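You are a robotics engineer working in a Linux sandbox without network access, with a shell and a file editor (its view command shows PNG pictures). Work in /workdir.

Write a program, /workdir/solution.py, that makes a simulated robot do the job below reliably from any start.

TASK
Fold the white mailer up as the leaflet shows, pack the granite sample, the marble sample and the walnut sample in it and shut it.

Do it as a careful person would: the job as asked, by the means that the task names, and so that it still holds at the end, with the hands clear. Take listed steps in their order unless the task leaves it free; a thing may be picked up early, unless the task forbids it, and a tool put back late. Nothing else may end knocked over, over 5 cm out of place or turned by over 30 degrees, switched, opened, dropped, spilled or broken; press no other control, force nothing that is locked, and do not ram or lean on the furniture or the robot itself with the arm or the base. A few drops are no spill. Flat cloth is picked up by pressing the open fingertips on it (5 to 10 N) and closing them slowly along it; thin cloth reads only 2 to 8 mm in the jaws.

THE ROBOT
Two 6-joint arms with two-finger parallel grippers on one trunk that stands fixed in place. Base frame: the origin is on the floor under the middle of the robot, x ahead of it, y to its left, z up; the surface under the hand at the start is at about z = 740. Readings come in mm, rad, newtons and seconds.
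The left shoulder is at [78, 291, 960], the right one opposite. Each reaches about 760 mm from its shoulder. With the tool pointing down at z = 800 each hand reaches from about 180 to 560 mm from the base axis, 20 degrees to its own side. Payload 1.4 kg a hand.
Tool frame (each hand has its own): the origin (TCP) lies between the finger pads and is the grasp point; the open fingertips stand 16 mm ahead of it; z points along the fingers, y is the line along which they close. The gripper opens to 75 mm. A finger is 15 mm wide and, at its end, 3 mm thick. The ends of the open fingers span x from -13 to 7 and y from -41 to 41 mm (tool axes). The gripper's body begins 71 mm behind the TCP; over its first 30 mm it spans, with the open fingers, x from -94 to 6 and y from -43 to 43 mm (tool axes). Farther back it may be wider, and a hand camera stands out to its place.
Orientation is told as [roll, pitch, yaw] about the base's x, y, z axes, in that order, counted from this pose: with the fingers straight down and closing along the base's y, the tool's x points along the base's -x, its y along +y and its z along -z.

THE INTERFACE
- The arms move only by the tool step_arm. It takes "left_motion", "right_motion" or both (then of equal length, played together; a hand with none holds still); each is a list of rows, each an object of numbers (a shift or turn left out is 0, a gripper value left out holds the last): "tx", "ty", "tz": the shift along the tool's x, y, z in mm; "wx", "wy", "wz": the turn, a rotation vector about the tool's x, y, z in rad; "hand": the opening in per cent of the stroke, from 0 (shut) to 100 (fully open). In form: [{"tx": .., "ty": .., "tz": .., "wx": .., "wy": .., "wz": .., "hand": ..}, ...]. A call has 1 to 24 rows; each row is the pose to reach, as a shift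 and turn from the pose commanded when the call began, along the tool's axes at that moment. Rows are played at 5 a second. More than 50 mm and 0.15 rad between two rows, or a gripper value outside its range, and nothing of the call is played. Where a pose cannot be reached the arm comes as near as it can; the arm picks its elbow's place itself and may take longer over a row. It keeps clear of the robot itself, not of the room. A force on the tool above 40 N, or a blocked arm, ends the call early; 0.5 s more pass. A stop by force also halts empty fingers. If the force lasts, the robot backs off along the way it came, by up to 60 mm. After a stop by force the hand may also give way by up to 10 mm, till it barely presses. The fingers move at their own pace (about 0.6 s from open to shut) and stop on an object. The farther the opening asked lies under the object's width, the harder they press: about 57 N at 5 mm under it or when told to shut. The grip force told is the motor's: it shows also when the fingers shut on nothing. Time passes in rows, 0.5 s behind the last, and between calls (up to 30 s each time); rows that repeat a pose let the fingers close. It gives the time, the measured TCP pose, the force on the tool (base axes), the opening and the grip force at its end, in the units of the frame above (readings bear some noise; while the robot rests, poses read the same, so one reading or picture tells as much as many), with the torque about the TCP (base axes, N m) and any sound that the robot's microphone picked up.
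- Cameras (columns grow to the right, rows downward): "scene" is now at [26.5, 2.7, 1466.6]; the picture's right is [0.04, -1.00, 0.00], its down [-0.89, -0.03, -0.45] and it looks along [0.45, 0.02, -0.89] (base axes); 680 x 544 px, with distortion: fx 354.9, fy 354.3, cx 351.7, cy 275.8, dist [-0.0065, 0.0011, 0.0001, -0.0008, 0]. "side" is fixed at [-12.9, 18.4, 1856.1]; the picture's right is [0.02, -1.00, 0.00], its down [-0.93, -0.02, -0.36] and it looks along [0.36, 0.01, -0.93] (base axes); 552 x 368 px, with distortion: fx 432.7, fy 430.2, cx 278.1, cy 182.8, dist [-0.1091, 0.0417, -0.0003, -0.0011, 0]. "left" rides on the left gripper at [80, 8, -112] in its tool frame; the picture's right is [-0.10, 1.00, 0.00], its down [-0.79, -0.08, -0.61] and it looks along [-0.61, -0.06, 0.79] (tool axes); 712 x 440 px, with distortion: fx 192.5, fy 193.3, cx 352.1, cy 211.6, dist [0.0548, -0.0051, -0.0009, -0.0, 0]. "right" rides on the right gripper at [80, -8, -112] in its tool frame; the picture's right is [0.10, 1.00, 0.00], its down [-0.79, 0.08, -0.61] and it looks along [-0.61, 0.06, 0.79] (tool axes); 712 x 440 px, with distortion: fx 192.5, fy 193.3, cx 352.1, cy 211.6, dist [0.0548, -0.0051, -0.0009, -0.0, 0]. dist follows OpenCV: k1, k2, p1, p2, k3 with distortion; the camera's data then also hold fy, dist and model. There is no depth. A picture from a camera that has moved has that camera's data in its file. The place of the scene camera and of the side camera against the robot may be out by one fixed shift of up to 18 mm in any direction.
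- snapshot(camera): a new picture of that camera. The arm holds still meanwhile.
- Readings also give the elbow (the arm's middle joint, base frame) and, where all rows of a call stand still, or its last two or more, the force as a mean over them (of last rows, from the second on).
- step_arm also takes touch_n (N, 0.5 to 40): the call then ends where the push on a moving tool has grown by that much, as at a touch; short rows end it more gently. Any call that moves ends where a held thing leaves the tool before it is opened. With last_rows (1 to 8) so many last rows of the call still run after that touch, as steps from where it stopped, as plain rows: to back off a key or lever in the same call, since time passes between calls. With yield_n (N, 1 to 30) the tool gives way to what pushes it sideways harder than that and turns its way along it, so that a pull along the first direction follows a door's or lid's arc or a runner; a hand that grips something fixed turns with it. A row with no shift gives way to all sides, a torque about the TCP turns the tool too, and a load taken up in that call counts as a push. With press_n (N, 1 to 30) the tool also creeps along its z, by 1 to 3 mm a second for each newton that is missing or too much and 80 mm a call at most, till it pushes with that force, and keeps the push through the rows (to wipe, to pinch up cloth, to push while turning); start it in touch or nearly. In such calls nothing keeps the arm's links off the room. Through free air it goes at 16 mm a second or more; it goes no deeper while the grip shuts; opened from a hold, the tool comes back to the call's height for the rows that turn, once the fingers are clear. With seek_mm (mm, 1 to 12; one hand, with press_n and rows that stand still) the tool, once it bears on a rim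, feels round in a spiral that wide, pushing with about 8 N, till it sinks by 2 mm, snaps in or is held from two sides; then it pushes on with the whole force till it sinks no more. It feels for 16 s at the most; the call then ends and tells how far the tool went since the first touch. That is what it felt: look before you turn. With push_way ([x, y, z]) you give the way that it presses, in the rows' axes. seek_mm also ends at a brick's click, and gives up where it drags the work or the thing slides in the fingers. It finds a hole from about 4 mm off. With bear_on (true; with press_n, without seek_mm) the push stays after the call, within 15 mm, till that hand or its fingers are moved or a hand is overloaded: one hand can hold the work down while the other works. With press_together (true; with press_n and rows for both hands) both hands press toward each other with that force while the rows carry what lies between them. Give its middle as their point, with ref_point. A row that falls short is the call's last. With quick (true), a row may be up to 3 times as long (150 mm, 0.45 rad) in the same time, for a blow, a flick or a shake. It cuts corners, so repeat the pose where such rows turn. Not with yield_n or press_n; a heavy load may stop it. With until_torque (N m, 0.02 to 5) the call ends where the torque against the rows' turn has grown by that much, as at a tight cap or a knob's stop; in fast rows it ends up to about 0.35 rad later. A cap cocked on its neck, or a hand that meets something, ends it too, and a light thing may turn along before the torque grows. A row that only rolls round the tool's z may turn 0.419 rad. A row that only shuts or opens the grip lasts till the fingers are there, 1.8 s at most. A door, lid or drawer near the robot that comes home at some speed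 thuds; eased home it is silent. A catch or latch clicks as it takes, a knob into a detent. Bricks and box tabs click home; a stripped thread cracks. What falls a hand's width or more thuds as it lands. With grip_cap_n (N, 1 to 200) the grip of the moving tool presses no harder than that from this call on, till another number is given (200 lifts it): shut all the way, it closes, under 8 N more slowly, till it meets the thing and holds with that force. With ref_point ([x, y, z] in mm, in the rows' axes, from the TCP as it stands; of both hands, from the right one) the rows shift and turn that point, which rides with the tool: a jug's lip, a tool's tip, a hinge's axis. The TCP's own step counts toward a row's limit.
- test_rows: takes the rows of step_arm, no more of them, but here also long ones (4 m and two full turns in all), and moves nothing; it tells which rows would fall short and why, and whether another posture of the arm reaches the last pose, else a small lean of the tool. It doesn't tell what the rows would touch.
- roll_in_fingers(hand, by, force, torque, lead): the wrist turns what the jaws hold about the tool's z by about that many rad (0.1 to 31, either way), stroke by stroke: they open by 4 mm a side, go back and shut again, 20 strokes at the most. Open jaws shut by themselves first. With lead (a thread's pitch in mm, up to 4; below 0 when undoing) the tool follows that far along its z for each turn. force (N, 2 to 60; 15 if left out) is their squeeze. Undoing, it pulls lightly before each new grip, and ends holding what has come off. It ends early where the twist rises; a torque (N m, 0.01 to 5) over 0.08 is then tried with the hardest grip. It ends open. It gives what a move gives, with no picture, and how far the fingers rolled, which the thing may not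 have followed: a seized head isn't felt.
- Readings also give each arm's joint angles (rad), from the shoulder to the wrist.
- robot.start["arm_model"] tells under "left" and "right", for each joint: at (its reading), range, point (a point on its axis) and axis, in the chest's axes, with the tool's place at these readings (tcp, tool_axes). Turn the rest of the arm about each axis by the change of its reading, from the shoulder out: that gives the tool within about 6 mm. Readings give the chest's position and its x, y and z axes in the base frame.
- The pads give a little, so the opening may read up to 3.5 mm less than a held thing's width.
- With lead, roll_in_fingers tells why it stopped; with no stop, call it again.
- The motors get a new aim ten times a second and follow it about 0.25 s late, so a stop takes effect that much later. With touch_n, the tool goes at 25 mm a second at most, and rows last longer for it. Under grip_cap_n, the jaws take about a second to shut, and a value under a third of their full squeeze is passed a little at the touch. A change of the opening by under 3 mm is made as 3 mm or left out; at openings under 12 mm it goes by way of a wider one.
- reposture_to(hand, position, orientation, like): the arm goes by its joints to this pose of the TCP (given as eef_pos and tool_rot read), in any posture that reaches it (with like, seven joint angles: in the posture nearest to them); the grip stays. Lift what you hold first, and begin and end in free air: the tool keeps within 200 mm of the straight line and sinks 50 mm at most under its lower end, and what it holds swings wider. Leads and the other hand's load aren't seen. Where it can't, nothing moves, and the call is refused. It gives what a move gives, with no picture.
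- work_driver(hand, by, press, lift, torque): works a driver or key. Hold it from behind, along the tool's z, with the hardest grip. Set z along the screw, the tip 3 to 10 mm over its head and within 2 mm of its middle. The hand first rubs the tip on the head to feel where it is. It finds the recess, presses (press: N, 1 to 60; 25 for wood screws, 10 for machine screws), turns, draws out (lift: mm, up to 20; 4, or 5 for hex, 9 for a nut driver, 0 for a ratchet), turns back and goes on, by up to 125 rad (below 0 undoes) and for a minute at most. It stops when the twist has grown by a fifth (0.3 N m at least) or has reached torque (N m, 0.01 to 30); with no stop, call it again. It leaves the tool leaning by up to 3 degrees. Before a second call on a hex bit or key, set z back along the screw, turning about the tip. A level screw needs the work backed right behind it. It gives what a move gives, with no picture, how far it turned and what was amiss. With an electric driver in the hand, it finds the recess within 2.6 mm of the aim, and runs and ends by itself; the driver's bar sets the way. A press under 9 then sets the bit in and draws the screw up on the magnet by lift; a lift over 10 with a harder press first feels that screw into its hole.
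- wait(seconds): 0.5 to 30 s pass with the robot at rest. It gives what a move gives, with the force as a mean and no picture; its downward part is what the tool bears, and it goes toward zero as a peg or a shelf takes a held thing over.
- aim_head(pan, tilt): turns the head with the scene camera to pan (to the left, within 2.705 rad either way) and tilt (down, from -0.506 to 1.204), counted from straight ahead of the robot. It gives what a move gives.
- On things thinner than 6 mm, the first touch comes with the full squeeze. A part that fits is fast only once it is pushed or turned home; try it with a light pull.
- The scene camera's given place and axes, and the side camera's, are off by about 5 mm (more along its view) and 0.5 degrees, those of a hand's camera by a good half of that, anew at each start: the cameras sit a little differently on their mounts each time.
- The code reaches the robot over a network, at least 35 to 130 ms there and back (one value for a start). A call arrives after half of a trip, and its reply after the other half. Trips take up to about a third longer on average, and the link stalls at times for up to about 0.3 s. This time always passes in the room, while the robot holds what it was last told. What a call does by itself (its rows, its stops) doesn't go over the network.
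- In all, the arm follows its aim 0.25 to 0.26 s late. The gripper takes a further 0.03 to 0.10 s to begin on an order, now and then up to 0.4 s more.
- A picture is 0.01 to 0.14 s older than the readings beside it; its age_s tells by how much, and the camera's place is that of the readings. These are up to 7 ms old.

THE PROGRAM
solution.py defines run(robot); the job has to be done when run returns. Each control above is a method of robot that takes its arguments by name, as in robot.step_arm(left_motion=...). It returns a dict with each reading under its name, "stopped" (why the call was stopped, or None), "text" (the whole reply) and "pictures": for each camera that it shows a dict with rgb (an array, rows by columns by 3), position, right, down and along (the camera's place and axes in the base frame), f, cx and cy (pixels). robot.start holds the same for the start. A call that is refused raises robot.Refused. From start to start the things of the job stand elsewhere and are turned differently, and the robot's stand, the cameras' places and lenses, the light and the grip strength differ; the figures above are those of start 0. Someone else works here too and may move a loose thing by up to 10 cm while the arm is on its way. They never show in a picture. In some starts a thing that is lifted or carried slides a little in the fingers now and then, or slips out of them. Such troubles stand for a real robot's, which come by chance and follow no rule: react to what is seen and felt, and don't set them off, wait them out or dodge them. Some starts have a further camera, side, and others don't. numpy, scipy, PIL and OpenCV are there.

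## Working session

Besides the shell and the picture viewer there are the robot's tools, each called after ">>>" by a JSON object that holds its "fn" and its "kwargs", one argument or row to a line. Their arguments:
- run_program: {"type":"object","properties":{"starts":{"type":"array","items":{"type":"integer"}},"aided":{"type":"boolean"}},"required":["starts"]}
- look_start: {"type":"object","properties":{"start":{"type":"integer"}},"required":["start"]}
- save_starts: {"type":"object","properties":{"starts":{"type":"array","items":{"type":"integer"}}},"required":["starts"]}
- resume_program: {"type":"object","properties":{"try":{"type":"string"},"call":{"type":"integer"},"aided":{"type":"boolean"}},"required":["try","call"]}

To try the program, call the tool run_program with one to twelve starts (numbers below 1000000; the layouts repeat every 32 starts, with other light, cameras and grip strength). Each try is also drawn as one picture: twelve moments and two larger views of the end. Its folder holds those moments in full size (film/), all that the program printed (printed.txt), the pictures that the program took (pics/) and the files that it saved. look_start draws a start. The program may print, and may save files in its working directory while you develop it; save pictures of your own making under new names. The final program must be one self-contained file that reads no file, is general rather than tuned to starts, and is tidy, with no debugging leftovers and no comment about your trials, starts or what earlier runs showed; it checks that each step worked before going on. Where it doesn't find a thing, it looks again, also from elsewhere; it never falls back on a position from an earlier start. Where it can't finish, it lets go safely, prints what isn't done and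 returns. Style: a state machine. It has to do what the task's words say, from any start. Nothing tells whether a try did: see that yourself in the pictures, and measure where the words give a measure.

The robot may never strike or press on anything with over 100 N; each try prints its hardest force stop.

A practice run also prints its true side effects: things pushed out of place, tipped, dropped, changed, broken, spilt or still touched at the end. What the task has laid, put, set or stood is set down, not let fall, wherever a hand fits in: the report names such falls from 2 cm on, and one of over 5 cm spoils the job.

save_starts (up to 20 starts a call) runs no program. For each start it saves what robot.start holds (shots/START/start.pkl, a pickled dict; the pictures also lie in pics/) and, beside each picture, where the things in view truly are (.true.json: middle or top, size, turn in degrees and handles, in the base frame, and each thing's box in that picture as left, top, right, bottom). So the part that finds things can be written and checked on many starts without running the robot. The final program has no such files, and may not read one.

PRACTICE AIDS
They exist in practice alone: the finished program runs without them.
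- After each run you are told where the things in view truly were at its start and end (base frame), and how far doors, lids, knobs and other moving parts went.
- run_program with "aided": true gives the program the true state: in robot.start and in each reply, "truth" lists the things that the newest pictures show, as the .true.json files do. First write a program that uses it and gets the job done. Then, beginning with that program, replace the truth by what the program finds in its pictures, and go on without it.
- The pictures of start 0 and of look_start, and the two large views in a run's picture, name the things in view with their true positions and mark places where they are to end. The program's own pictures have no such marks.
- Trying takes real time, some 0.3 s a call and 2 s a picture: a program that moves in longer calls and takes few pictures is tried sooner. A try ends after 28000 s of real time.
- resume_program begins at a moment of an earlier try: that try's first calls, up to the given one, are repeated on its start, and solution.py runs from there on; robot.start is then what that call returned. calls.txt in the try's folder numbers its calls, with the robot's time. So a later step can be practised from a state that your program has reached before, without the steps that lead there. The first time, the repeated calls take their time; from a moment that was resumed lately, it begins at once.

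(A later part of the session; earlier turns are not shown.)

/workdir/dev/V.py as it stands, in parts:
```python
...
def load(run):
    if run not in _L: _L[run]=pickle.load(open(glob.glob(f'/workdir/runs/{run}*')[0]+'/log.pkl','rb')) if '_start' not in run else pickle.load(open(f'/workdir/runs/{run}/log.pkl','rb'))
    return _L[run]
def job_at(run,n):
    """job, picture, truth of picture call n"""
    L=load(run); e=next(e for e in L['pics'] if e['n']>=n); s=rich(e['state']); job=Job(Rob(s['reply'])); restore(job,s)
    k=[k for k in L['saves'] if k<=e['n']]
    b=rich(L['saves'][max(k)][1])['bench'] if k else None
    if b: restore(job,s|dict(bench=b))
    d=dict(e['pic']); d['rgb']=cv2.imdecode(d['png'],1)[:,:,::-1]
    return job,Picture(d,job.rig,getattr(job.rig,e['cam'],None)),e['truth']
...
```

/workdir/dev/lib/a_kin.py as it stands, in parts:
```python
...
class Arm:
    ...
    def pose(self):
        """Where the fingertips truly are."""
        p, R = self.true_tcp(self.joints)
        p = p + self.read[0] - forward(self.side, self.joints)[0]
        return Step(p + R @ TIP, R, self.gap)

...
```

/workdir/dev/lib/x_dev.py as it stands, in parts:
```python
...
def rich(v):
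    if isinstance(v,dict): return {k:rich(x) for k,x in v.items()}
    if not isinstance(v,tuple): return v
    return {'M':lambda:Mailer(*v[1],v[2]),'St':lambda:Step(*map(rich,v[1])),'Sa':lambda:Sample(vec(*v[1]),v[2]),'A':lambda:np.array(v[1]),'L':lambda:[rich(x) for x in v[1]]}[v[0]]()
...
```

```bash
cd /workdir/dev; cat > /tmp/t.py <<'E'
exec(open('/workdir/dev/V.py').read())
import os
for d in sorted(glob.glob('/workdir/runs/07[78]*')+glob.glob('/workdir/runs/08[56]*')):
    L=pickle.load(open(d+'/log.pkl','rb')); ks=sorted(L['saves'])
    for k,k2 in zip(ks,ks[1:]):
        if L['saves'][k][0]=='left side':
            P=[e for e in L['pics'] if k<e['n']<=k2]
            if len(P)<5: break
            g=lambda e:{n[13:]:t.get('now') for n,t in e['truth'].items()}
            e=[e for e in P if e['cam']=='left'][1] if sum(e['cam']=='left' for e in P)>2 else P[2]; T=g(e); U=g(P[-1]); m=rich(e['state'])['mailer']; c=e['truth']['white mailer']
            job=job_at(os.path.basename(d),e['n'])[0]; job.rig.take
            print(os.path.basename(d),f"back {T['back wall']} lid {T.get('lid')} lw {T.get('left lid wing')} front {T['front wall']} lt {T['left wall top']} li {T['left inner wall']} lbe {T['left back ear']} lfe {T['left front ear']} | lw {U.get('left lid wing')} | pose {m.pose[:2].round()}",L['saves'][k2][0]); break
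E
python3 /tmp/t.py | cut -c1-150
```

```text
077_start33 back 92.1 lid 1.5 lw 0.1 front 91.7 lt 15.8 li -1.4 lbe 93.2 lfe 93.2 | lw 0.7 | pose [384. -10.] flatten wing
077_start37 back 92.1 lid 1.5 lw 0.3 front 91.2 lt 27.1 li 1.1 lbe 94.8 lfe 92.6 | lw 1.2 | pose [392. -11.] flatten wing
077_start40 back 91.7 lid 1.5 lw -0.0 front 91.2 lt 24.4 li 0.7 lbe 92.0 lfe 92.9 | lw -0.0 | pose [385. -11.] flatten wing
077_start45 back 91.9 lid 1.4 lw 0.0 front 91.7 lt 23.8 li 0.8 lbe 93.1 lfe 92.9 | lw 1.3 | pose [380.  -9.] flatten wing
077_start50 back 91.6 lid 1.4 lw 0.1 front 91.1 lt 25.3 li 0.9 lbe 94.6 lfe 92.9 | lw 0.0 | pose [396. -12.] flatten wing
077_start51 back 91.6 lid 1.5 lw 0.1 front 91.6 lt 23.5 li 0.8 lbe 93.1 lfe 92.5 | lw 0.8 | pose [377. -11.] flatten wing
077_start52 back 91.9 lid 1.5 lw 0.3 front 90.8 lt 21.7 li 0.7 lbe 95.6 lfe 92.9 | lw 0.9 | pose [384. -11.] flatten wing
078_start32 back 92.0 lid 1.4 lw 0.0 front 90.4 lt 25.7 li 0.9 lbe 93.2 lfe 92.2 | lw 1.3 | pose [378. -10.] flatten wing
078_start34 back 91.3 lid 1.5 lw 0.1 front 92.2 lt 24.7 li 0.8 lbe 93.3 lfe 92.9 | lw 0.1 | pose [389.  -7.] flatten wing
078_start36 back 91.7 lid 1.4 lw 0.1 front 91.5 lt 24.2 li 0.7 lbe 92.1 lfe 92.9 | lw 0.7 | pose [383. -47.] flatten wing
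078_start38 back 91.7 lid 1.5 lw 0.6 front 91.2 lt 25.0 li 0.7 lbe 94.2 lfe 92.7 | lw 1.4 | pose [385. -11.] flatten wing
078_start44 back 91.3 lid 1.5 lw 0.0 front 92.2 lt 25.5 li 0.9 lbe 94.4 lfe 92.7 | lw 0.0 | pose [406. -12.] flatten wing
078_start46 back 91.6 lid 1.4 lw 0.0 front 92.1 lt 8.3 li -1.4 lbe 94.2 lfe 92.5 | lw 0.0 | pose [380. -65.] flatten wing
078_start48 back 91.5 lid 1.5 lw 0.1 front 91.9 lt 16.8 li -1.3 lbe 94.4 lfe 92.8 | lw 0.1 | pose [384. -11.] flatten wing
078_start51 back 90.4 lid 1.4 lw 0.1 front 91.4 lt 23.5 li 0.8 lbe 92.0 lfe 92.9 | lw 0.1 | pose [377. -10.] flatten wing
078_start53 back 90.7 lid 1.5 lw 0.0 front 91.5 lt 24.9 li 0.9 lbe 95.1 lfe 92.7 | lw 0.0 | pose [384. -10.] flatten wing
085_start35 back 91.2 lid 1.4 lw 0.1 front 91.1 lt 24.0 li 0.8 lbe 91.6 lfe 92.7 | lw 0.1 | pose [384. -31.] flatten wing
085_start42 back 91.8 lid 1.5 lw 0.0 front 92.2 lt 21.2 li 0.6 lbe 96.6 lfe 92.6 | lw 1.1 | pose [390. -12.] flatten wing
085_start51 back 91.0 lid 1.5 lw 0.1 front 92.2 lt 24.0 li 0.8 lbe 93.0 lfe 92.6 | lw 0.1 | pose [377. -12.] flatten wing
085_start64 back 91.8 lid 1.4 lw 0.1 front 90.9 lt 24.5 li 0.9 lbe 93.9 lfe 92.1 | lw 1.0 | pose [378. -12.] flatten wing
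085_start65 back 91.3 lid 1.5 lw 0.0 front 91.9 lt 24.1 li 0.8 lbe 94.6 lfe 92.6 | lw 0.0 | pose [388. -10.] flatten wing
085_start69 back 91.6 lid 1.4 lw 0.2 front 92.2 lt 13.1 li -1.3 lbe 94.7 lfe 92.5 | lw -0.6 | pose [388.  -5.] flatten wing
085_start71 back 90.6 lid 1.2 lw 0.0 front 92.2 lt 0.0 li -0.0 lbe 94.1 lfe 92.5 | lw 0.1 | pose [386. -13.] square walls
085_start75 back 91.9 lid 1.5 lw 0.1 front 91.2 lt 19.8 li -1.2 lbe 93.8 lfe 92.2 | lw 1.4 | pose [386. -32.] flatten wing
085_start77 back 92.0 lid 1.5 lw 0.0 front 90.6 lt 24.1 li 0.8 lbe 93.9 lfe 92.8 | lw 1.1 | pose [390.  -8.] flatten wing
085_start81 back 92.0 lid 1.4 lw 0.2 front 89.6 lt 26.6 li 0.9 lbe 94.0 lfe 92.2 | lw 1.2 | pose [382. -27.] flatten wing
086_start66 back 92.1 lid 1.5 lw 0.1 front 92.2 lt 23.4 li 0.7 lbe 93.9 lfe 92.2 | lw 0.7 | pose [391.  -8.] flatten wing
086_start67 back 91.9 lid 1.5 lw 0.1 front 91.0 lt 13.0 li -1.4 lbe 90.7 lfe 92.8 | lw 7.1 | pose [387. -26.] square walls
086_start68 back 92.0 lid 1.4 lw 0.1 front 91.3 lt 22.8 li 0.7 lbe 92.2 lfe 92.5 | lw 1.2 | pose [385. -36.] flatten wing
086_start70 back 91.8 lid 1.3 lw -0.6 front 90.5 lt 23.1 li 0.8 lbe 92.9 lfe 92.5 | lw -0.6 | pose [385. -11.] flatten wing
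086_start71 back 91.4 lid 1.5 lw 0.0 front 91.4 lt 22.5 li 0.6 lbe 95.2 lfe 92.9 | lw 0.0 | pose [387. -13.] flatten wing
086_start72 back 91.1 lid 1.4 lw 0.1 front 90.9 lt 26.4 li 3.3 lbe 93.0 lfe 93.4 | lw 0.1 | pose [385. -12.] flatten wing
086_start73 back 91.6 lid 1.5 lw 0.0 front 91.5 lt 15.6 li -1.2 lbe 91.5 lfe 93.3 | lw 1.3 | pose [387. -10.] flatten wing
086_start74 back 91.4 lid 1.5 lw 0.1 front 92.2 lt 15.9 li 0.5 lbe 95.4 lfe 92.9 | lw 0.1 | pose [385. -15.] flatten wing
086_start79 back 92.1 lid 1.5 lw 0.1 front 91.5 lt 12.1 li -1.4 lbe 94.2 lfe 92.8 | lw 8.6 | pose [386. -31.] square walls
086_start96 back 92.0 lid 1.5 lw 0.2 front 91.8 lt 14.8 li -1.2 lbe 94.5 lfe 92.8 | lw 0.3 | pose [379. -12.] flatten wing
```

```bash
cd /workdir; ls; ls dev dev/lib; wc -l dev/lib/*
```

```text
__pycache__
dev
pics
runs
shots
solution.py
start0
view
dev:
C.py
L.py
S.py
V.py
base0.py
cal_off.py
cmd.py
ed.py
exp_base.py
f1.py
f10.py
f2.py
f3.py
f4.py
f5.py
f6.py
f7.py
f8.py
f9.py
fing.py
fit0.py
fit1.py
fit2.py
fits0.pkl
g0.py
g1.py
g2.py
g3.py
g4.py
ik0.py
k2.py
keep.py
kin0.py
lib
mk.sh
mkterms.py
off.py
offs.py
old
res.py
sc.py
show.py
sl.py
stiff.py
t_cal.py
t_col.py
t_far.py
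t_find.py
t_find2.py
t_l.py
t_lid.py
t_pk.py
t_plan.py
t_rng.py
t_sam.py
t_sam2.py
t_sam3.py
t_sam4.py
t_st.py
t_tr.py
tab.py
terms.pkl
vis0.py
x_cal.py
x_cmd.py

dev/lib:
a_kin.py
b_rig.py
c_box.py
d_see.py
e_bench.py
f_fold.py
g_carry.py
h_job.py
x_dev.py
   258 dev/lib/a_kin.py
   137 dev/lib/b_rig.py
   122 dev/lib/c_box.py
   332 dev/lib/d_see.py
   130 dev/lib/e_bench.py
   613 dev/lib/f_fold.py
   352 dev/lib/g_carry.py
   284 dev/lib/h_job.py
   119 dev/lib/x_dev.py
  2347 total
```

```bash
cd /workdir/dev; cat lib/f_fold.py
```

```text
# ---------------------------------------------------------------- a hand at the mailer

# Ways for a hand's camera to face, in the hand's axes.
OUTWARD, FORWARD = (1, 0, 0), (0, -1, 0)
HOLDING = -0.36, 0.3, -1


class Hand:
    """An arm's steps and moves in the mailer's axes, with X counted toward the arm's own side."""

    def __init__(self, job, arm):
        self.job, self.rig, self.arm, self.end = job, job.rig, arm, arm.name + " "
        self.pinned = None

    @property
    def axes(self):
        return self.job.mailer.axes * [-self.arm.side, 1, 1]

    @property
    def other(self):
        return self.job.left if self is self.job.right else self.job.right

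    @property
    def place(self):
        return (self.arm.pose().p - self.job.mailer.origin) @ self.axes

    def step(self, place, pointing, camera, grip=0.0, push=(0, 0, 0), mailer=None):
        mailer = mailer or self.job.mailer
        axes = mailer.axes * [-self.arm.side, 1, 1]
        turned = tool_axes(axes @ pointing, axes @ camera)
        return self.arm.leaned(Step(mailer.origin + axes @ place, turned, grip, axes @ push))

    def move(self, steps, speed, brace=None, **options):
        """Moves through the steps; the other hand, which holds the mailer, can brace it with a sideways force."""
        holder = self.other.arm
        braced = [] if brace is None else [(holder, holder.aim._replace(push=holder.aim.push * EZ + self.axes @ brace))]
        self.rig.move((self.arm, steps), *braced, speed=speed, **options)

    def swing(self, steps):
        self.rig.swing((self.arm, steps))

    def settle(self, tolerance=0.8):
        self.rig.settle(self.arm, tolerance=tolerance)

    def aside(self):
        """The step beside the mailer from which the hand's camera sees all of it."""
        return self.step((235, -50, 130), (-0.3, 0.15, -1), (1, -0.7, 0), mailer=self.job.station)

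    def abreast(self):
        """The step from which the camera sees, between the open fingers, how far the lid is down."""
        return self.step((235, 15, 120), (-0.4, 0, -1), OUTWARD, 75, mailer=self.job.station)

    def pin(self, place, pointing, camera, force, narrow=False):
        """Holds the mailer down with the shut fingertips; a narrow place is first sighted by this hand's camera."""
        turned = tool_axes(pointing, camera)
        touch = vec(*place) + EZ * max(abs(turned[2, 0]) * 6, abs(turned[2, 1]) * 2)
        over = vec(place[0], place[1] - 20 * (pointing[1] > 0.25), max(80, place[2] + 50))
        round_lid = [self.step((170, -85, 115), pointing, (1, -0.3, 0)), self.step((30, -55, 95), pointing, camera)]
        self.swing(round_lid * (pointing is HOLDING) + [self.step(over, pointing, camera)])
        self.job.confirm(*[self.arm] * narrow)
        self.move(self.step(touch + 6 * EZ, pointing, camera), 18)
        self.settle(1.5)
        self.pinned = self.step(touch - 2 * EZ, pointing, camera)
        self.move([self.pinned, self.pinned._replace(push=-force * EZ)], 4)
        self.job.confirm(self.other.arm)

    def press(self, force):
        self.move(self.pinned._replace(push=-force * EZ), 4)

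    def hover(self):
        """Lifts the holding fingertips just clear and makes room; they still keep the mailer from rising."""
        before, self.pinned = self.pinned, self.pinned._replace(p=self.pinned.p + self.axes @ (14, -4, 0))
        self.move([before, lifted(before, 6), lifted(self.pinned, 6)], 4)

    def unpin(self, shift):
        free = self.arm.aim._replace(push=np.zeros(3))
        away = self.arm.leaned(free._replace(p=free.p + self.axes @ shift))
        self.pinned = None
        self.move([free, lifted(free, 8), away], 15)

    def hold(self, place, force):
        """Holds the mailer down inside its walls, clear of the upright lid."""
        self.pin(place, HOLDING, OUTWARD, force)

    def leave(self):
        self.unpin((10, -30, 85))
        self.move(self.step((170, -85, 115), HOLDING, (1, -0.3, 0)), 25)
        self.swing(self.aside())


class Flap:
    """A flap that swings up from the bench, with the pad of one open finger at its free edge."""

    def __init__(self, hand, crease, outward, camera, pointing=None):
        self.hand, self.crease, self.outward, self.camera = hand, vec(*crease, 0), vec(*outward, 0), camera
        self.pointing = -0.19 * self.outward - EZ if pointing is None else pointing
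        closing = tool_axes(self.pointing, camera)[:, 1]
        self.offset = -14 * closing * np.sign(closing @ self.outward)

    def step(self, radius, angle, rise=0.0, inward=0.0, lift=0.0, behind=0.0):
        """The pad at a radius and angle from the crease, pushing toward the crease and round it."""
        along, normal = self.outward * cosd(angle) + EZ * sind(angle), EZ * cosd(angle) - self.outward * sind(angle)
        place = self.crease + along * radius - normal * behind + EZ * rise + self.offset
        return self.hand.step(place, self.pointing, self.camera, 28, normal * lift - along * inward)

    def pad(self):
        return self.hand.place - self.offset - self.crease

    def angle(self):
        return math.degrees(math.atan2(self.pad()[2], self.pad() @ self.outward))

    def engage(self, radius, force, rise=0.0):
        """Slides the pad along the bench against the edge and pushes on it. Gives the height of the bench."""
        hand, outside, first = self.hand, radius + 6, 7 if force > 10 else force
        hand.swing(self.step(outside, 0, 60))
        hand.move(self.step(outside, 0, 8 + rise), 15)
        hand.settle()
        hand.move([self.step(outside, 0, rise), self.step(outside, 0, rise, lift=-7)], 3)
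        height = self.pad()[2]
        lead = [self.step(outside, 0, height, first / 2, -4 - 0.6 * first)]
        for push in sorted({first, force}):
            hand.move(lead + [self.step(radius - 4, 0, height, push, -4 - 0.9 * push)], 3,
                      brace=self.outward * 0.6 * push)
            hand.move([self.step(radius - 4, 0, height, push, -push * share) for share in (0.9, 0.6, 0.3, 0)], 3)
            lead = []
        return height

    def loosen(self, radius):
        """Bends the flap up a little; its edge then rests high enough for the fingertip to get under it."""
        height = self.engage(radius, 9)
        self.hand.move([self.step(radius - 4, angle, height, 9, angle / 4.5) for angle in (0, 3.5, 7)], 2.5)
        self.hand.move([self.step(radius - 2, 5, height, 5, 1), self.step(radius + 3, 5, height),
                        self.step(radius + 10, 5, height)], 4, brace=np.zeros(3))

    def scoop(self, radius, force, lift, top, curl=0.0):
        """Raises the edge by the pad's friction, far enough for it to stay off the bench. False if it slipped."""
        height = self.engage(radius, force)
        self.hand.move([self.step(radius - 4 - curl * (angle / top) ** 2.5, angle, height, force,
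                                  lift * min(1, angle / 18)) for angle in np.linspace(0, top, 7)], 3)
        self.hand.rig.wait(4)
        held = self.pad() @ self.outward > (radius - curl) * cosd(top) - 20
        down = [self.step(radius - 2, 0.6 * top, 0, 0.6 * force, lift / 2), self.step(radius + 3, top / 2),
                self.step(radius + 15, top / 2)]
        self.hand.move((down if held else []) + [self.step(radius + 15, top / 2, 50)], 10, brace=np.zeros(3))
        return held


# ---------------------------------------------------------------- folding the tray

# Folded card springs back by some 40 per cent, so each crease is first bent well past its place.

EAR_WANTED = 90


def flatten(hand, step, angle, goal):
    """Presses a wall on, harder each time, till it lies at the goal angle, and keeps it there."""
    aim, force = goal - 3, 7
    for _ in range(6):
        hand.move(step(aim, force), 6)
        missing = goal - angle()
        if missing < 1.2:
            break
        aim, force = min(aim + 0.55 * missing, goal + 10), min(force + 0.6 * missing, 20)
    hand.rig.wait(7)


def fold_front_wall(job, again):
    worker, holder = job.right, job.left
    holder.pin((10, 18, 3), (-0.7, -0.1, -1), (0.7, -1, 0), 22)
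    if job.fold("front") < 4:
        flap = Flap(worker, (35, -61.5), (0, -1), OUTWARD, (0.01 - 0.02 * again, 0.19 + 0.02 * again, -1))
        flap.loosen(63.2)
        if not flap.scoop(63.2, 12 + min(again, 3), 4, 24):
            raise Trouble("the front wall slipped off the finger")
        job.expect({"front": 7})
        job.confirm(worker.arm)
    flap, start = Flap(worker, (80, -61.5), (0, -1), OUTWARD, (-0.3, 0.25, -1)), job.fold("front")
    if start < 18:
        height = flap.engage(62, 7, 2)
        worker.move([flap.step(59, angle, height, 7, min(5, angle / 3)) for angle in (0, 5, 10, 15, 22, 30)], 4)
    else:
        worker.swing(flap.step(76, start - 10, 40))
        worker.move([flap.step(76, start - 10, 2), flap.step(55, start - 6, 2)], 8)
    worker.move([flap.step(radius, angle, 2, inward, lift, behind) for radius, angle, inward, lift, behind
                 in ((58, 45, 5, 5, 0), (56, 60, 2, 4.5, 0), (53, 75, 0, 4, 2), (50, 90, 0, 4, 2))
                 if angle > min(start, 89)], 6)

    def over(angle, force):
        return flap.step(50, angle, 2, 0, force, 2)

    worker.move([over(angle, 4) for angle in (105, 120, 135, 145)], 6, brace=-EY)
    flatten(worker, over, flap.angle, 155 + 3 * min(again, 2))
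    worker.move([over(angle, 0) for angle in (145, 120, 100, 84)] + [flap.step(70, 84), flap.step(100, 84)], 12)
    job.expect({"front": 92, "left front ear": -30, "right front ear": -30})
    worker.swing(worker.aside())
    holder.unpin((20, 0, 90))
    holder.swing(holder.aside())


def wing_grip(hand, reach, fold, grip, back=0.0, lift=0.0):
    """The fingers astride the right wing, which stands at that fold while the back wall stands at its own."""
    raised, crease, outward = turn(EX, back), vec(0, 61.5, 1.5), vec(cosd(fold), 0, sind(fold))
    twist = 0.36 * back
    place = raised @ (vec(97, 198, 1.5) + outward * reach - crease) + crease
    return hand.step(place, raised @ (-outward * cosd(twist) + EY * (0.05 - sind(twist))),
                     raised @ (outward * sind(twist) - EY * cosd(twist)), grip, raised @ EZ * lift)


def raise_wing(job):
    """Bends the right wing up from the bench and brings the open fingers round it."""
    worker = job.right

    def spatula(X, Z, push=(0, 0, 0)):
        place = vec(X, 198, Z) + 20 * vec(-sind(26), 0, cosd(26))
        return worker.step(place, (-cosd(26), 0.05, -sind(26)), FORWARD, 40, push)

    if job.fold("right wing") > 25:
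        worker.swing(wing_grip(worker, 105, 36, 34))
        worker.move(wing_grip(worker, 44, 36, 34), 10)
        return
    for force in (8, 10):
        if job.fold("right wing") < 7:
            Flap(worker, (97, 195), (1, 0), FORWARD).scoop(55, force, 3, 42)
            job.look([doubt("right wing", 0, 35)], [worker.arm])
    if job.fold("right wing") < 5:
        raise Trouble("the wing slipped off the finger")
    worker.swing(spatula(175, 50))
    worker.move(spatula(165, 9), 12)
    worker.settle()
    worker.move([spatula(162, 3, (0, 0, -1.5)), spatula(140, 3, (-1, 0, -1.5))], 5)
    worker.move([spatula(97 + 43 * cosd(angle), 3 + 43 * sind(angle), 2.5 * vec(-sind(angle), 0, cosd(angle)))
                 for angle in (10, 25, 40, 55, 62)], 6)
    job.rig.wait(5)
    worker.move(wing_grip(worker, 44, 50, 34), 8)
    job.expect({"right wing": 33})


def lift_lid(job, again):
    """Starts the back wall's fold, with the lid's right wing for a handle."""
    worker, holder = job.right, job.left
    holder.pin((45, 185, 3), (-0.3, 0.3, -1), (1, -0.7, 0), 20)
    raise_wing(job)
    worker.move([wing_grip(worker, 44, 32, 24), wing_grip(worker, 24, 32, 16)], 7)
    holder.unpin((0, -45, 70))
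    holder.pin((10, -12, 3), (-0.5, 0.05, -1), OUTWARD, 20)
    worker.move([wing_grip(worker, 24, 32, 0)] * 3, 25, grip_cap_n=6 + 3 * min(again, 2))
    worker.move([wing_grip(worker, 24, 32 - back / 6, 0, back, min(3, back / 5)) for back in (7, 15, 30)], 6)
    worker.move([wing_grip(worker, 24, 32 - back / 6, 0, back, 2) for back in (45, 60, 75, 88)], 9)
    job.rig.wait(4)
    worker.move([wing_grip(worker, 24, 17, 0, back) for back in (75, 60, 50)] + [wing_grip(worker, 24, 17, 30, 50)] * 2
                + [wing_grip(worker, 85, 17, 30, 50)], 14, grip_cap_n=200)
    job.expect({"back": 47, "right wing": 28})
    holder.unpin((60, 0, 90))
    job.rig.swing((holder.arm, holder.aside()), (worker.arm, worker.aside()))


def fold_back_wall(job, again):
    """Pushes the lid over from behind, then slides down to the back wall and presses that."""
    worker, holder, level, steep = job.right, job.left, (-1, 0.15, -0.62), (-0.6, 0, -1)

    def behind(X, radius, angle, force=0.0, gap=8, pointing=level):
        along, normal = vec(0, cosd(angle), sind(angle)), vec(0, -sind(angle), cosd(angle))
        return worker.step(vec(X, 61.5, 1.5) + along * radius - normal * gap, pointing, FORWARD, 0, normal * force)

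    def angle_now():
        _, Y, Z = worker.place - (0, 61.5, 1.5)
        return math.degrees(math.atan2(Z, Y) + math.asin(6 / math.hypot(Y, Z)))

    holder.pin((166, -25, 3), (-0.7, 0, -1), FORWARD, 24)
    start = max(min(job.fold("back") - 21, 60), 10)
    worker.swing(behind(190, 160, start))
    worker.move(behind(80, 160, start), 25)
    worker.move([behind(80, 162, angle, 1.6 * np.clip((angle - 40) / 50, 0, 1))
                 for angle in (27, 42, 60, 75, 90, 105, 120) if angle > start], 10)
    worker.move([behind(78, 130, 130, 1.8, 8, (-0.8, 0.05, -0.8)), behind(75, 85, 132, 2.8, 7, steep),
                 behind(72, 50, 135, 4, 7, steep), behind(72, 50, 145, 4, 6, steep)], 8)
    flatten(worker, lambda angle, force: behind(72, 50, angle, force, 6, steep), angle_now, 155 + 3 * min(again, 2))
    worker.move([behind(72, 50, 145, 0, 7, steep), behind(72, 50, 132, 0, 7, steep), behind(75, 85, 130, 0, 8, steep),
                 behind(78, 130, 128, 0, 8, (-0.8, 0.05, -0.8))]
                + [behind(80, 162, angle) for angle in (120, 100, 85, 75)] + [behind(200, 150, 75)], 14)
    job.expect({"back": 91, "left back ear": -25, "right back ear": -25})
    worker.swing(worker.aside())
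    holder.unpin((40, 0, 100))
    holder.swing(holder.aside())


def ear_pose(yaw, roll=0.0):
    return vec(-cosd(yaw), sind(yaw), -1.1), vec(-sind(yaw + roll), -cosd(yaw + roll), 0)


def start_front_ear(hand):
    """Swings a front ear part way, straddled and pushed low down, so that its wall stays where it is."""
    def straddle(angle, grip, gap=0.0, force=0.0, Z=14):
        along, normal = vec(cosd(angle), sind(angle), 0), vec(-sind(angle), cosd(angle), 0)
        roll = min(angle, angle / 2)
        turned = tool_axes(-0.35 * along + (0.16 + (angle - roll) / 150) * normal - EZ, (cosd(roll), sind(roll), 0))
        closing = turned[:, 1] * np.sign(turned[:, 1] @ normal)
        place = vec(105, -61.5, Z) + along * 46 - normal * (1.5 + gap + 6 * sind(angle - roll)) + closing * grip / 2
< truncated lines 301-319 >
...2, 0]
        place = vec(105, way * 61.5, 1.5 + rise) + up * 15 + along * reach - normal * gap
        return hand.step(place, *pose, 0, normal * force)

    if wall == "front":
        if hand.job.fold(hand.end + "front ear") < 20:
            start_front_ear(hand)
        hand.swing(behind(0, 18, reach=80, rise=50))
        hand.move([behind(0, 18, reach=72), behind(0, 16, reach=46)], 15)
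        hand.move([behind(angle, 0, 2) for angle in (15, 30, 45, 60)], 8)
    else:
        Y = 82 - 57 * sind(min(hand.job.fold(hand.end + "back ear"), -20))  # no farther back: the leaflet may be near
        hand.swing(hand.step((170, Y, 85), *ear_pose(0)))
        hand.move(hand.step((136, Y, 16), *ear_pose(0)), 15)
        hand.move([hand.step((146, 84, 16), *ear_pose(-10))]
                  + [behind(angle, 0, 2.5 * min(1, (angle + 20) / 30)) for angle in (0, 15, 30, 45, 60)], 8)
    hand.move([behind(angle, 0, 2) for angle in (75, 90, 105, 120, 132, 143, peak)], 8)
    hand.rig.wait(6)
    hand.move([behind(angle) for angle in (140, 125, 105, 88)] + [behind(75, 10), behind(70, 45, rise=40)], 14)
    hand.job.expect({f"{hand.end}{wall} ear": 90, wall: 82})


def fold_ears(worker, again):
    job, holder = worker.job, worker.other
    holder.hold((30, -12, 3), 22)
    for wall in ("front", "back"):
        if job.fold(f"{worker.end}{wall} ear") < EAR_WANTED:
            fold_ear(worker, wall, 155 + 4 * min(again, 2))
    worker.swing(worker.aside())
    holder.leave()


def square_walls(job, again):
    """Pushes the front and back walls upright, where folding the ears has left them leaning out."""
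    worker, holder, extra = job.right, job.left, 2 * min(again, 2)
    holder.hold((30, -12, 3), 22)
    pose = (-0.7, 0.2, -1), (1, -0.7, 0)
    worker.swing(worker.step((95, -105, 100), *pose))
    worker.move([worker.step((85, -105, 42), *pose), worker.step((85, -64 + extra, 42), *pose, 0, (0, 2.5, 0))], 10)
    job.rig.wait(2)
    worker.move([worker.step(place, *pose) for place in ((85, -100, 42), (190, -100, 110))], 15)
    pose = (-1, 0.15, -0.62), FORWARD
    worker.swing(worker.step((220, 40, 150), *pose))
    worker.move([worker.step((X, 150, 150), *pose) for X in (200, 80)], 25)
    worker.move(worker.step((80, 62 - 2 * extra, 150), *pose), 12)
    job.rig.wait(2)
    worker.move([worker.step((X, 120, 150), *pose) for X in (80, 200)], 15)
    job.expect({"front": 91, "back": 90})
    worker.swing(worker.aside())
    holder.leave()


def side_folds(end, *angles):
    return dict(zip((end + "outer", end + "top", end + "inner"), angles))


def locked_folds(end):
    return side_folds(end, 90, 90, 90) | {end + "front ear": 90, end + "back ear": 90}


def side_done(job, end):
    """Both tabs were heard to click home; or the wall has been pressed home three times and is seen to stay."""
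    standing = all(job.fold(name) > 70 for name in locked_folds(end))
    return job.clicks[end + "side"] > 1 or job.tries[end + "side"] > 2 and standing


def side_curled(job, end):
    """The side wall has been rolled over, and has sprung back."""
    return job.fold(end + "top") + job.fold(end + "inner") > 60 and not side_done(job, end)


def side_step(hand, X, Z, pitch, grip=0.0, push=(0, 0, 0)):
    """The upper fingertip at a place by the side wall, with the fingers pointing in and down by the pitch."""
    place = vec(X, -12, Z) - vec(-sind(pitch), 0, cosd(pitch)) * grip / 2
    return hand.step(place, (-cosd(pitch), 0.5 * sind(pitch) ** 2, -sind(pitch)), FORWARD, grip, push)


def rolling(hand, angle, pitch, grip, force):
    """The upper fingertip on the side wall's inner half, which has come over by that angle."""
    top = min(angle - 10, 88)
    return side_step(hand, 108.3 - 6.7 * sind(top) - 47 * sind(angle) + 3 * cosd(angle),
                     64.5 + 6.7 * cosd(top) + 47 * cosd(angle) + 3 * sind(angle), pitch, grip,
                     -force * vec(cosd(angle), 0, sind(angle)))


def raise_flat_side(worker):
    """Lifts a side wall's strip by its far end and sweeps it up and over the ears."""
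    job = worker.job

    def raising(angle, pitch=35, grip=0):
        return side_step(worker, 108.3 + 108 * cosd(angle) + 2 * sind(angle), 1.5 + 108 * sind(angle) - 2 * cosd(angle),
                         pitch, grip, 1.5 * vec(-sind(angle), 0, cosd(angle)))

    for force in (5, 6.5):
        if job.fold(worker.end + "top") < 9:
            Flap(worker, (108.3, -10), (1, 0), FORWARD).scoop(133, force, 1.2, 38, 15)
            job.look([doubt(worker.end + "top", 0, 45)], [worker.arm])
    if job.fold(worker.end + "top") < 7:
        raise Trouble("the side wall slipped off the finger")
    worker.swing(side_step(worker, 265, 60, 35))
    worker.move([side_step(worker, X, 6, 35) for X in (255, 226)], 10)
    worker.move([raising(10), raising(20), raising(35), raising(50, 38, 20), raising(65, 48, 50), raising(80, 60, 75),
                 raising(95, 72, 75), raising(108, 84, 75)], 9)
    worker.move([rolling(worker, 55, 88, 75, 3)] + [rolling(worker, angle, 90, 75, 3) for angle in (70, 85, 100)]
                + [rolling(worker, 115, 90, 72, 2.5)], 6)


def raise_curled_side(worker):
    """Stands up a side wall that has sprung back with the lower finger, then brings the upper one down on it."""
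    def under(angle, radius=54, force=4.0, pitch=None, grip=75, rise=0):
        pitch = pitch or np.interp(angle, [25, 50], [26, 35])
        X, Z = 108.3 + radius * cosd(angle) + 3 * sind(angle), max(radius * sind(angle) - 3 * cosd(angle), 3) + rise
        return side_step(worker, X - grip * sind(pitch), Z + grip * cosd(pitch), pitch, grip,
                         force * vec(-sind(angle), 0, cosd(angle)))

    start = np.clip(worker.job.fold(worker.end + "outer") - 12, 0, 60)
    worker.swing(under(0, 105, 0, rise=60))
    worker.move([under(0, 100, 0, rise=4), under(start, 75, 0)], 12)
    worker.settle()
    worker.move([under(start, 56, 0)] + [under(angle) for angle in range(15, 91, 15) if angle > start], 5)
    worker.move([under(90, pitch=55, grip=69), under(90, 52, 3, 70, 62), rolling(worker, 100, 80, 58, 0),
                 rolling(worker, 115, 90, 56, 2)], 5)


def lock_side(worker):
    """Pinches the double wall, draws its inner half down till the tabs click into the floor, and presses them home."""
    def upright(X, Z, grip, outward=0.0, down=0.0):
        return worker.step((X, -12, Z), (0, 0.5, -1), FORWARD, grip, (outward, 0, -down))

    worker.move([upright(109.8 - grip / 2, Z, grip) for Z, grip in ((22, 34), (12, 36), (10, 36))], 4)
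    worker.settle()
    worker.move([upright(109.8 - grip / 2, Z, grip) for Z, grip in ((10.5, 28), (11, 20), (12, 14))], 4)
    for force in (4, 6, 3, 5):
        worker.move([upright(105.3, 13, 5)] * 4, 4, grip_cap_n=30)
        if worker.rig.clicks > 1:
            break
        worker.other.press(10)
        worker.move([upright(105.3, 13, 5, force)] * 2 + [upright(107, 13, 13, force), upright(108, 12, 16, force),
                                                          upright(108, 8, 16, force, force)], 2, grip_cap_n=6)
        worker.move([upright(105.3, 8, 16), upright(105.3, 13, 16)], 3)
    worker.move([upright(105.3, Z, grip) for Z, grip in ((12, 14), (12, 24), (30, 36), (90, 36))]
                + [upright(105, Z, 0) for Z in (90, 77)], 10, grip_cap_n=200)
    worker.settle()
    worker.move([upright(104.5, Z, 0, 0, force) for Z, force in ((68, 3), (67, 22), (67, 22), (68, 0), (100, 0))], 4)


def roll_side(worker, again):
    """Stands a side wall up, rolls its inner half over the ears and locks it."""
    job, holder, end = worker.job, worker.other, worker.end
    job.finished.discard("square walls")
    holder.hold((50, -15, 3), 22)
    if side_curled(job, end):
        raise_curled_side(worker)
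    else:
        raise_flat_side(worker)
    worker.move([rolling(worker, 125, 90, 56, 2), rolling(worker, 140, 90, 42, 1), rolling(worker, 155, 90, 31, 0)], 5)
    holder.hover()
    lock_side(worker)
    job.expect(locked_folds(end) | {"front": 90, "back": 90})
    worker.swing(worker.aside())
    holder.leave()


def flatten_wing(job, again):
    """Bends the right wing back, out of the right side wall's way."""
    worker, holder = job.right, job.left

    def before(angle, force=0.0, gap=0, reach=38, Z=104):
        along, normal = vec(cosd(angle), -sind(angle), 0), vec(sind(angle), cosd(angle), 0)
        yaw = np.interp(angle, [-45, 40], [35, 60])
        return worker.step(vec(97, 61.5, Z) + along * reach - normal * (4 + gap), (-cosd(yaw), sind(yaw), -0.75),
                           (cosd(yaw), -sind(yaw), 0), 0, normal * force)

    holder.hold((12, -15, 3), 25)
    worker.swing(before(45, 0, 25, 80, 130))
    worker.move(before(45, 0, 12), 15)
    worker.move([before(30, 1), before(10, 3), before(-10, 4), before(-30, 4), before(-50 - 8 * min(again, 1), 4)], 7)
    job.rig.wait(5)
    worker.move([before(-25), before(0), before(15, 0, 15), before(15, 0, 25, 90, 120)], 14)
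    job.expect({"right wing": -3})
    worker.swing(worker.aside())
    holder.leave()


# ---------------------------------------------------------------- folding the lid

def middle_of_load(hand):
    """A place on the packed sample that lies nearest to the middle of the box."""
    places = [place * [-hand.arm.side, 1, 1] for place in hand.job.packed.values()]
    return min(places, key=lambda place: abs(place[0] - 10)) + (4, -20, 18)


def fold_tuck_flap(job, again):
    """Pinches the tuck flap from the side and rolls it over; the lid gives way backward meanwhile."""
    worker, holder, rest = job.right, job.left, job.fold("tuck")

    def astride(fold, lid, grip=0, away=0):
        along = vec(0, -sind(lid + fold), cosd(lid + fold))
        place = vec(68, 61.5 - 120 * sind(lid), 64.5 + 120 * cosd(lid)) + along * 22 + vec(1, -0.15, -0.1) * away
        return worker.step(place, -EX * cosd(28) - along * sind(28), -along, grip)

    holder.hold(middle_of_load(holder), 25)
    rest, lid = max(rest, 0), np.clip(job.fold("back") + job.fold("lid") - 90, -10, 5)
    worker.swing(astride(rest, lid, 50, 100))
    worker.move(astride(rest, lid, 50), 15)
    worker.move([astride(rest, lid)] * 3, 25, grip_cap_n=200)
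    worker.move([astride(fold, -0.27 * fold) for fold in (15, 30, 45, 60, 75, 90, 100, 112 + 5 * min(again, 1))
                 if fold > rest], 8)
    job.rig.wait(5)
    worker.move([astride(90, -20), astride(68, -8)], 12)
    worker.move([astride(64, -4), astride(64, -4, 30), astride(64, -4, 30), astride(64, -4, 30, 100)], 14)
    job.expect({"tuck": 62, "lid": -5})
    worker.swing(worker.aside())
    holder.leave()


def fold_wing(worker, again):
    job, holder = worker.job, worker.other

    def behind(angle, force=0.0, gap=0, reach=36):
        along, normal = vec(cosd(angle), -sind(angle), 0), vec(-sind(angle), -cosd(angle), 0)
        yaw = np.interp(angle, [0, 90, 168], [0, 15, 48])
        pointing, camera = vec(-cosd(yaw), sind(yaw), -math.tan(math.pi / 6)), vec(-sind(yaw), -cosd(yaw), 0)
        place = vec(97, 61.5, 104) + along * reach - normal * (1.5 + gap + 6 * abs(camera @ normal))
        return worker.step(place, pointing, camera, 0, normal * force)

    holder.hold(middle_of_load(holder), 25)
    worker.swing(behind(0, 0, 34, 110))
    worker.move([behind(0, 0, 26), behind(0, 0, 10)], 15)
    worker.move([behind(0, 2), behind(15, 4.5), behind(30, 5), behind(45, 4)], 6)
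    worker.move([behind(angle, 3.5) for angle in (60, 75, 90, 105, 120, 135, 150, 160, 172 + 5 * min(again, 2))], 8)
    job.rig.wait(7)
    worker.move([behind(angle) for angle in (150, 130, 110, 95)] + [behind(90, 0, 60)], 14)
    job.expect({worker.end + "wing": 94, "lid": -9})
    worker.swing(worker.aside())
    holder.leave()


def shut_lid(job, again):
    """Tips the lid forward, takes lid and tuck flap between the fingers and steers the flap behind the front wall."""
    worker, holder = job.right, job.left

    def behind(lid, force=0.0, gap=0, X=40):
        along, normal = vec(0, -sind(lid), cosd(lid)), vec(0, cosd(lid), sind(lid))
        place = vec(X, 61.5, 64.5) + along * 104 + normal * (8 + gap)
        return worker.step(place, (-1, 0.15, -0.62), FORWARD, 0, -normal * force)

    def astride(lid, tuck, reach=28, away=0, slack=0, effort=1):
        lean, flap = np.interp(lid, [35, 70], [12, 38]), lid + tuck
        crease, along = vec(-10, 61.5 - 120 * sind(lid), 64.5 + 120 * cosd(lid)), vec(0, -sind(flap), cosd(flap))
        flap_normal, lid_normal, closing = (vec(0, cosd(angle), sind(angle)) for angle in (flap, lid, lean))
        pointing = unit(vec(-0.4, sind(lean), -cosd(lean)))
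        grip = (reach * sind(tuck) + 1.5 - 1.5 * cosd(tuck)) / cosd(lid - lean)
        place = crease + along * reach + 1.5 * flap_normal + closing * grip / 2 - pointing * away
        push = -effort * (flap_normal * np.clip((tuck - 66) / 7, 0, 6) + 2 * lid_normal)
        return worker.step(place, pointing, OUTWARD, grip + slack, push)

    def on_top(lid, force):
        place = vec(-10, 61.5 - 100 * sind(lid), 67 + 100 * cosd(lid)) - 30 * vec(0, cosd(30), sind(30))
        return worker.step(place, (-0.4, sind(30), -cosd(30)), OUTWARD, 60, -force * EZ)

    holder.pin((105, -15, 66), (-0.65, 0.1, -1), FORWARD, 22, narrow=True)
    if job.fold("lid") < 25:
        start = min(job.fold("back") + job.fold("lid") - 94, -12)
        worker.swing(behind(start, 0, 15, 200))
        worker.move(behind(start, 0, 15), 25)
        worker.move([behind(0, 1), behind(15, 3), behind(30, 3), behind(45, 2.5), behind(65, 2.5)], 10)
        job.rig.wait(4)
        worker.move([behind(50), behind(30), behind(25, 0, 20)], 14)
        job.expect({"lid": 36})
        worker.move(astride(36, 70, 28, 50, 24, 0), 25)
    else:
        worker.swing([worker.step((150, -60, 200), (-0.4, 0.2, -1), OUTWARD), astride(36, 70, 28, 50, 24, 0)])
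    job.confirm(worker.arm)
    lid, tuck = np.clip(job.fold("lid"), 36, 56), np.clip(job.fold("tuck"), 70, 85)
    worker.move([astride(lid, tuck, 28, away, 24, 0) for away in (40, 0)]
                + [astride(max(lid, angle), bend, 28, 0, slack) for angle, bend, slack
                   in ((38, 85, 14), (42, 100, 6), (48, 110, 0), (54, 114, 0), (60, 114, 0), (66, 112, 0))]
                + [astride(73, 106, 24)], 6)
    worker.move([on_top(76, 2), on_top(80, 3)], 5)
    holder.unpin((25, 0, 40))
    worker.move([on_top(83, 4), on_top(90, 8), on_top(90, 16), on_top(90, 16)], 5)
    job.rig.wait(5)
    worker.move([on_top(90, 0), on_top(40, 0), astride(36, 70, 28, 50, 24, 0)], 8)
    job.expect({"lid": 90, "tuck": 88, "left wing": 91, "right wing": 91})
    job.stand_back()


def press_lid(job, again):
    """Presses a lid home that stands ajar with its tuck flap in."""
    hand = job.hands[1 - again % 2]
    hand.pin((0, -40, 66), (-0.3, 0.2, -1), OUTWARD, 16)
    job.rig.wait(3)
    hand.unpin((0, 0, 60))
    hand.swing(hand.aside())
```

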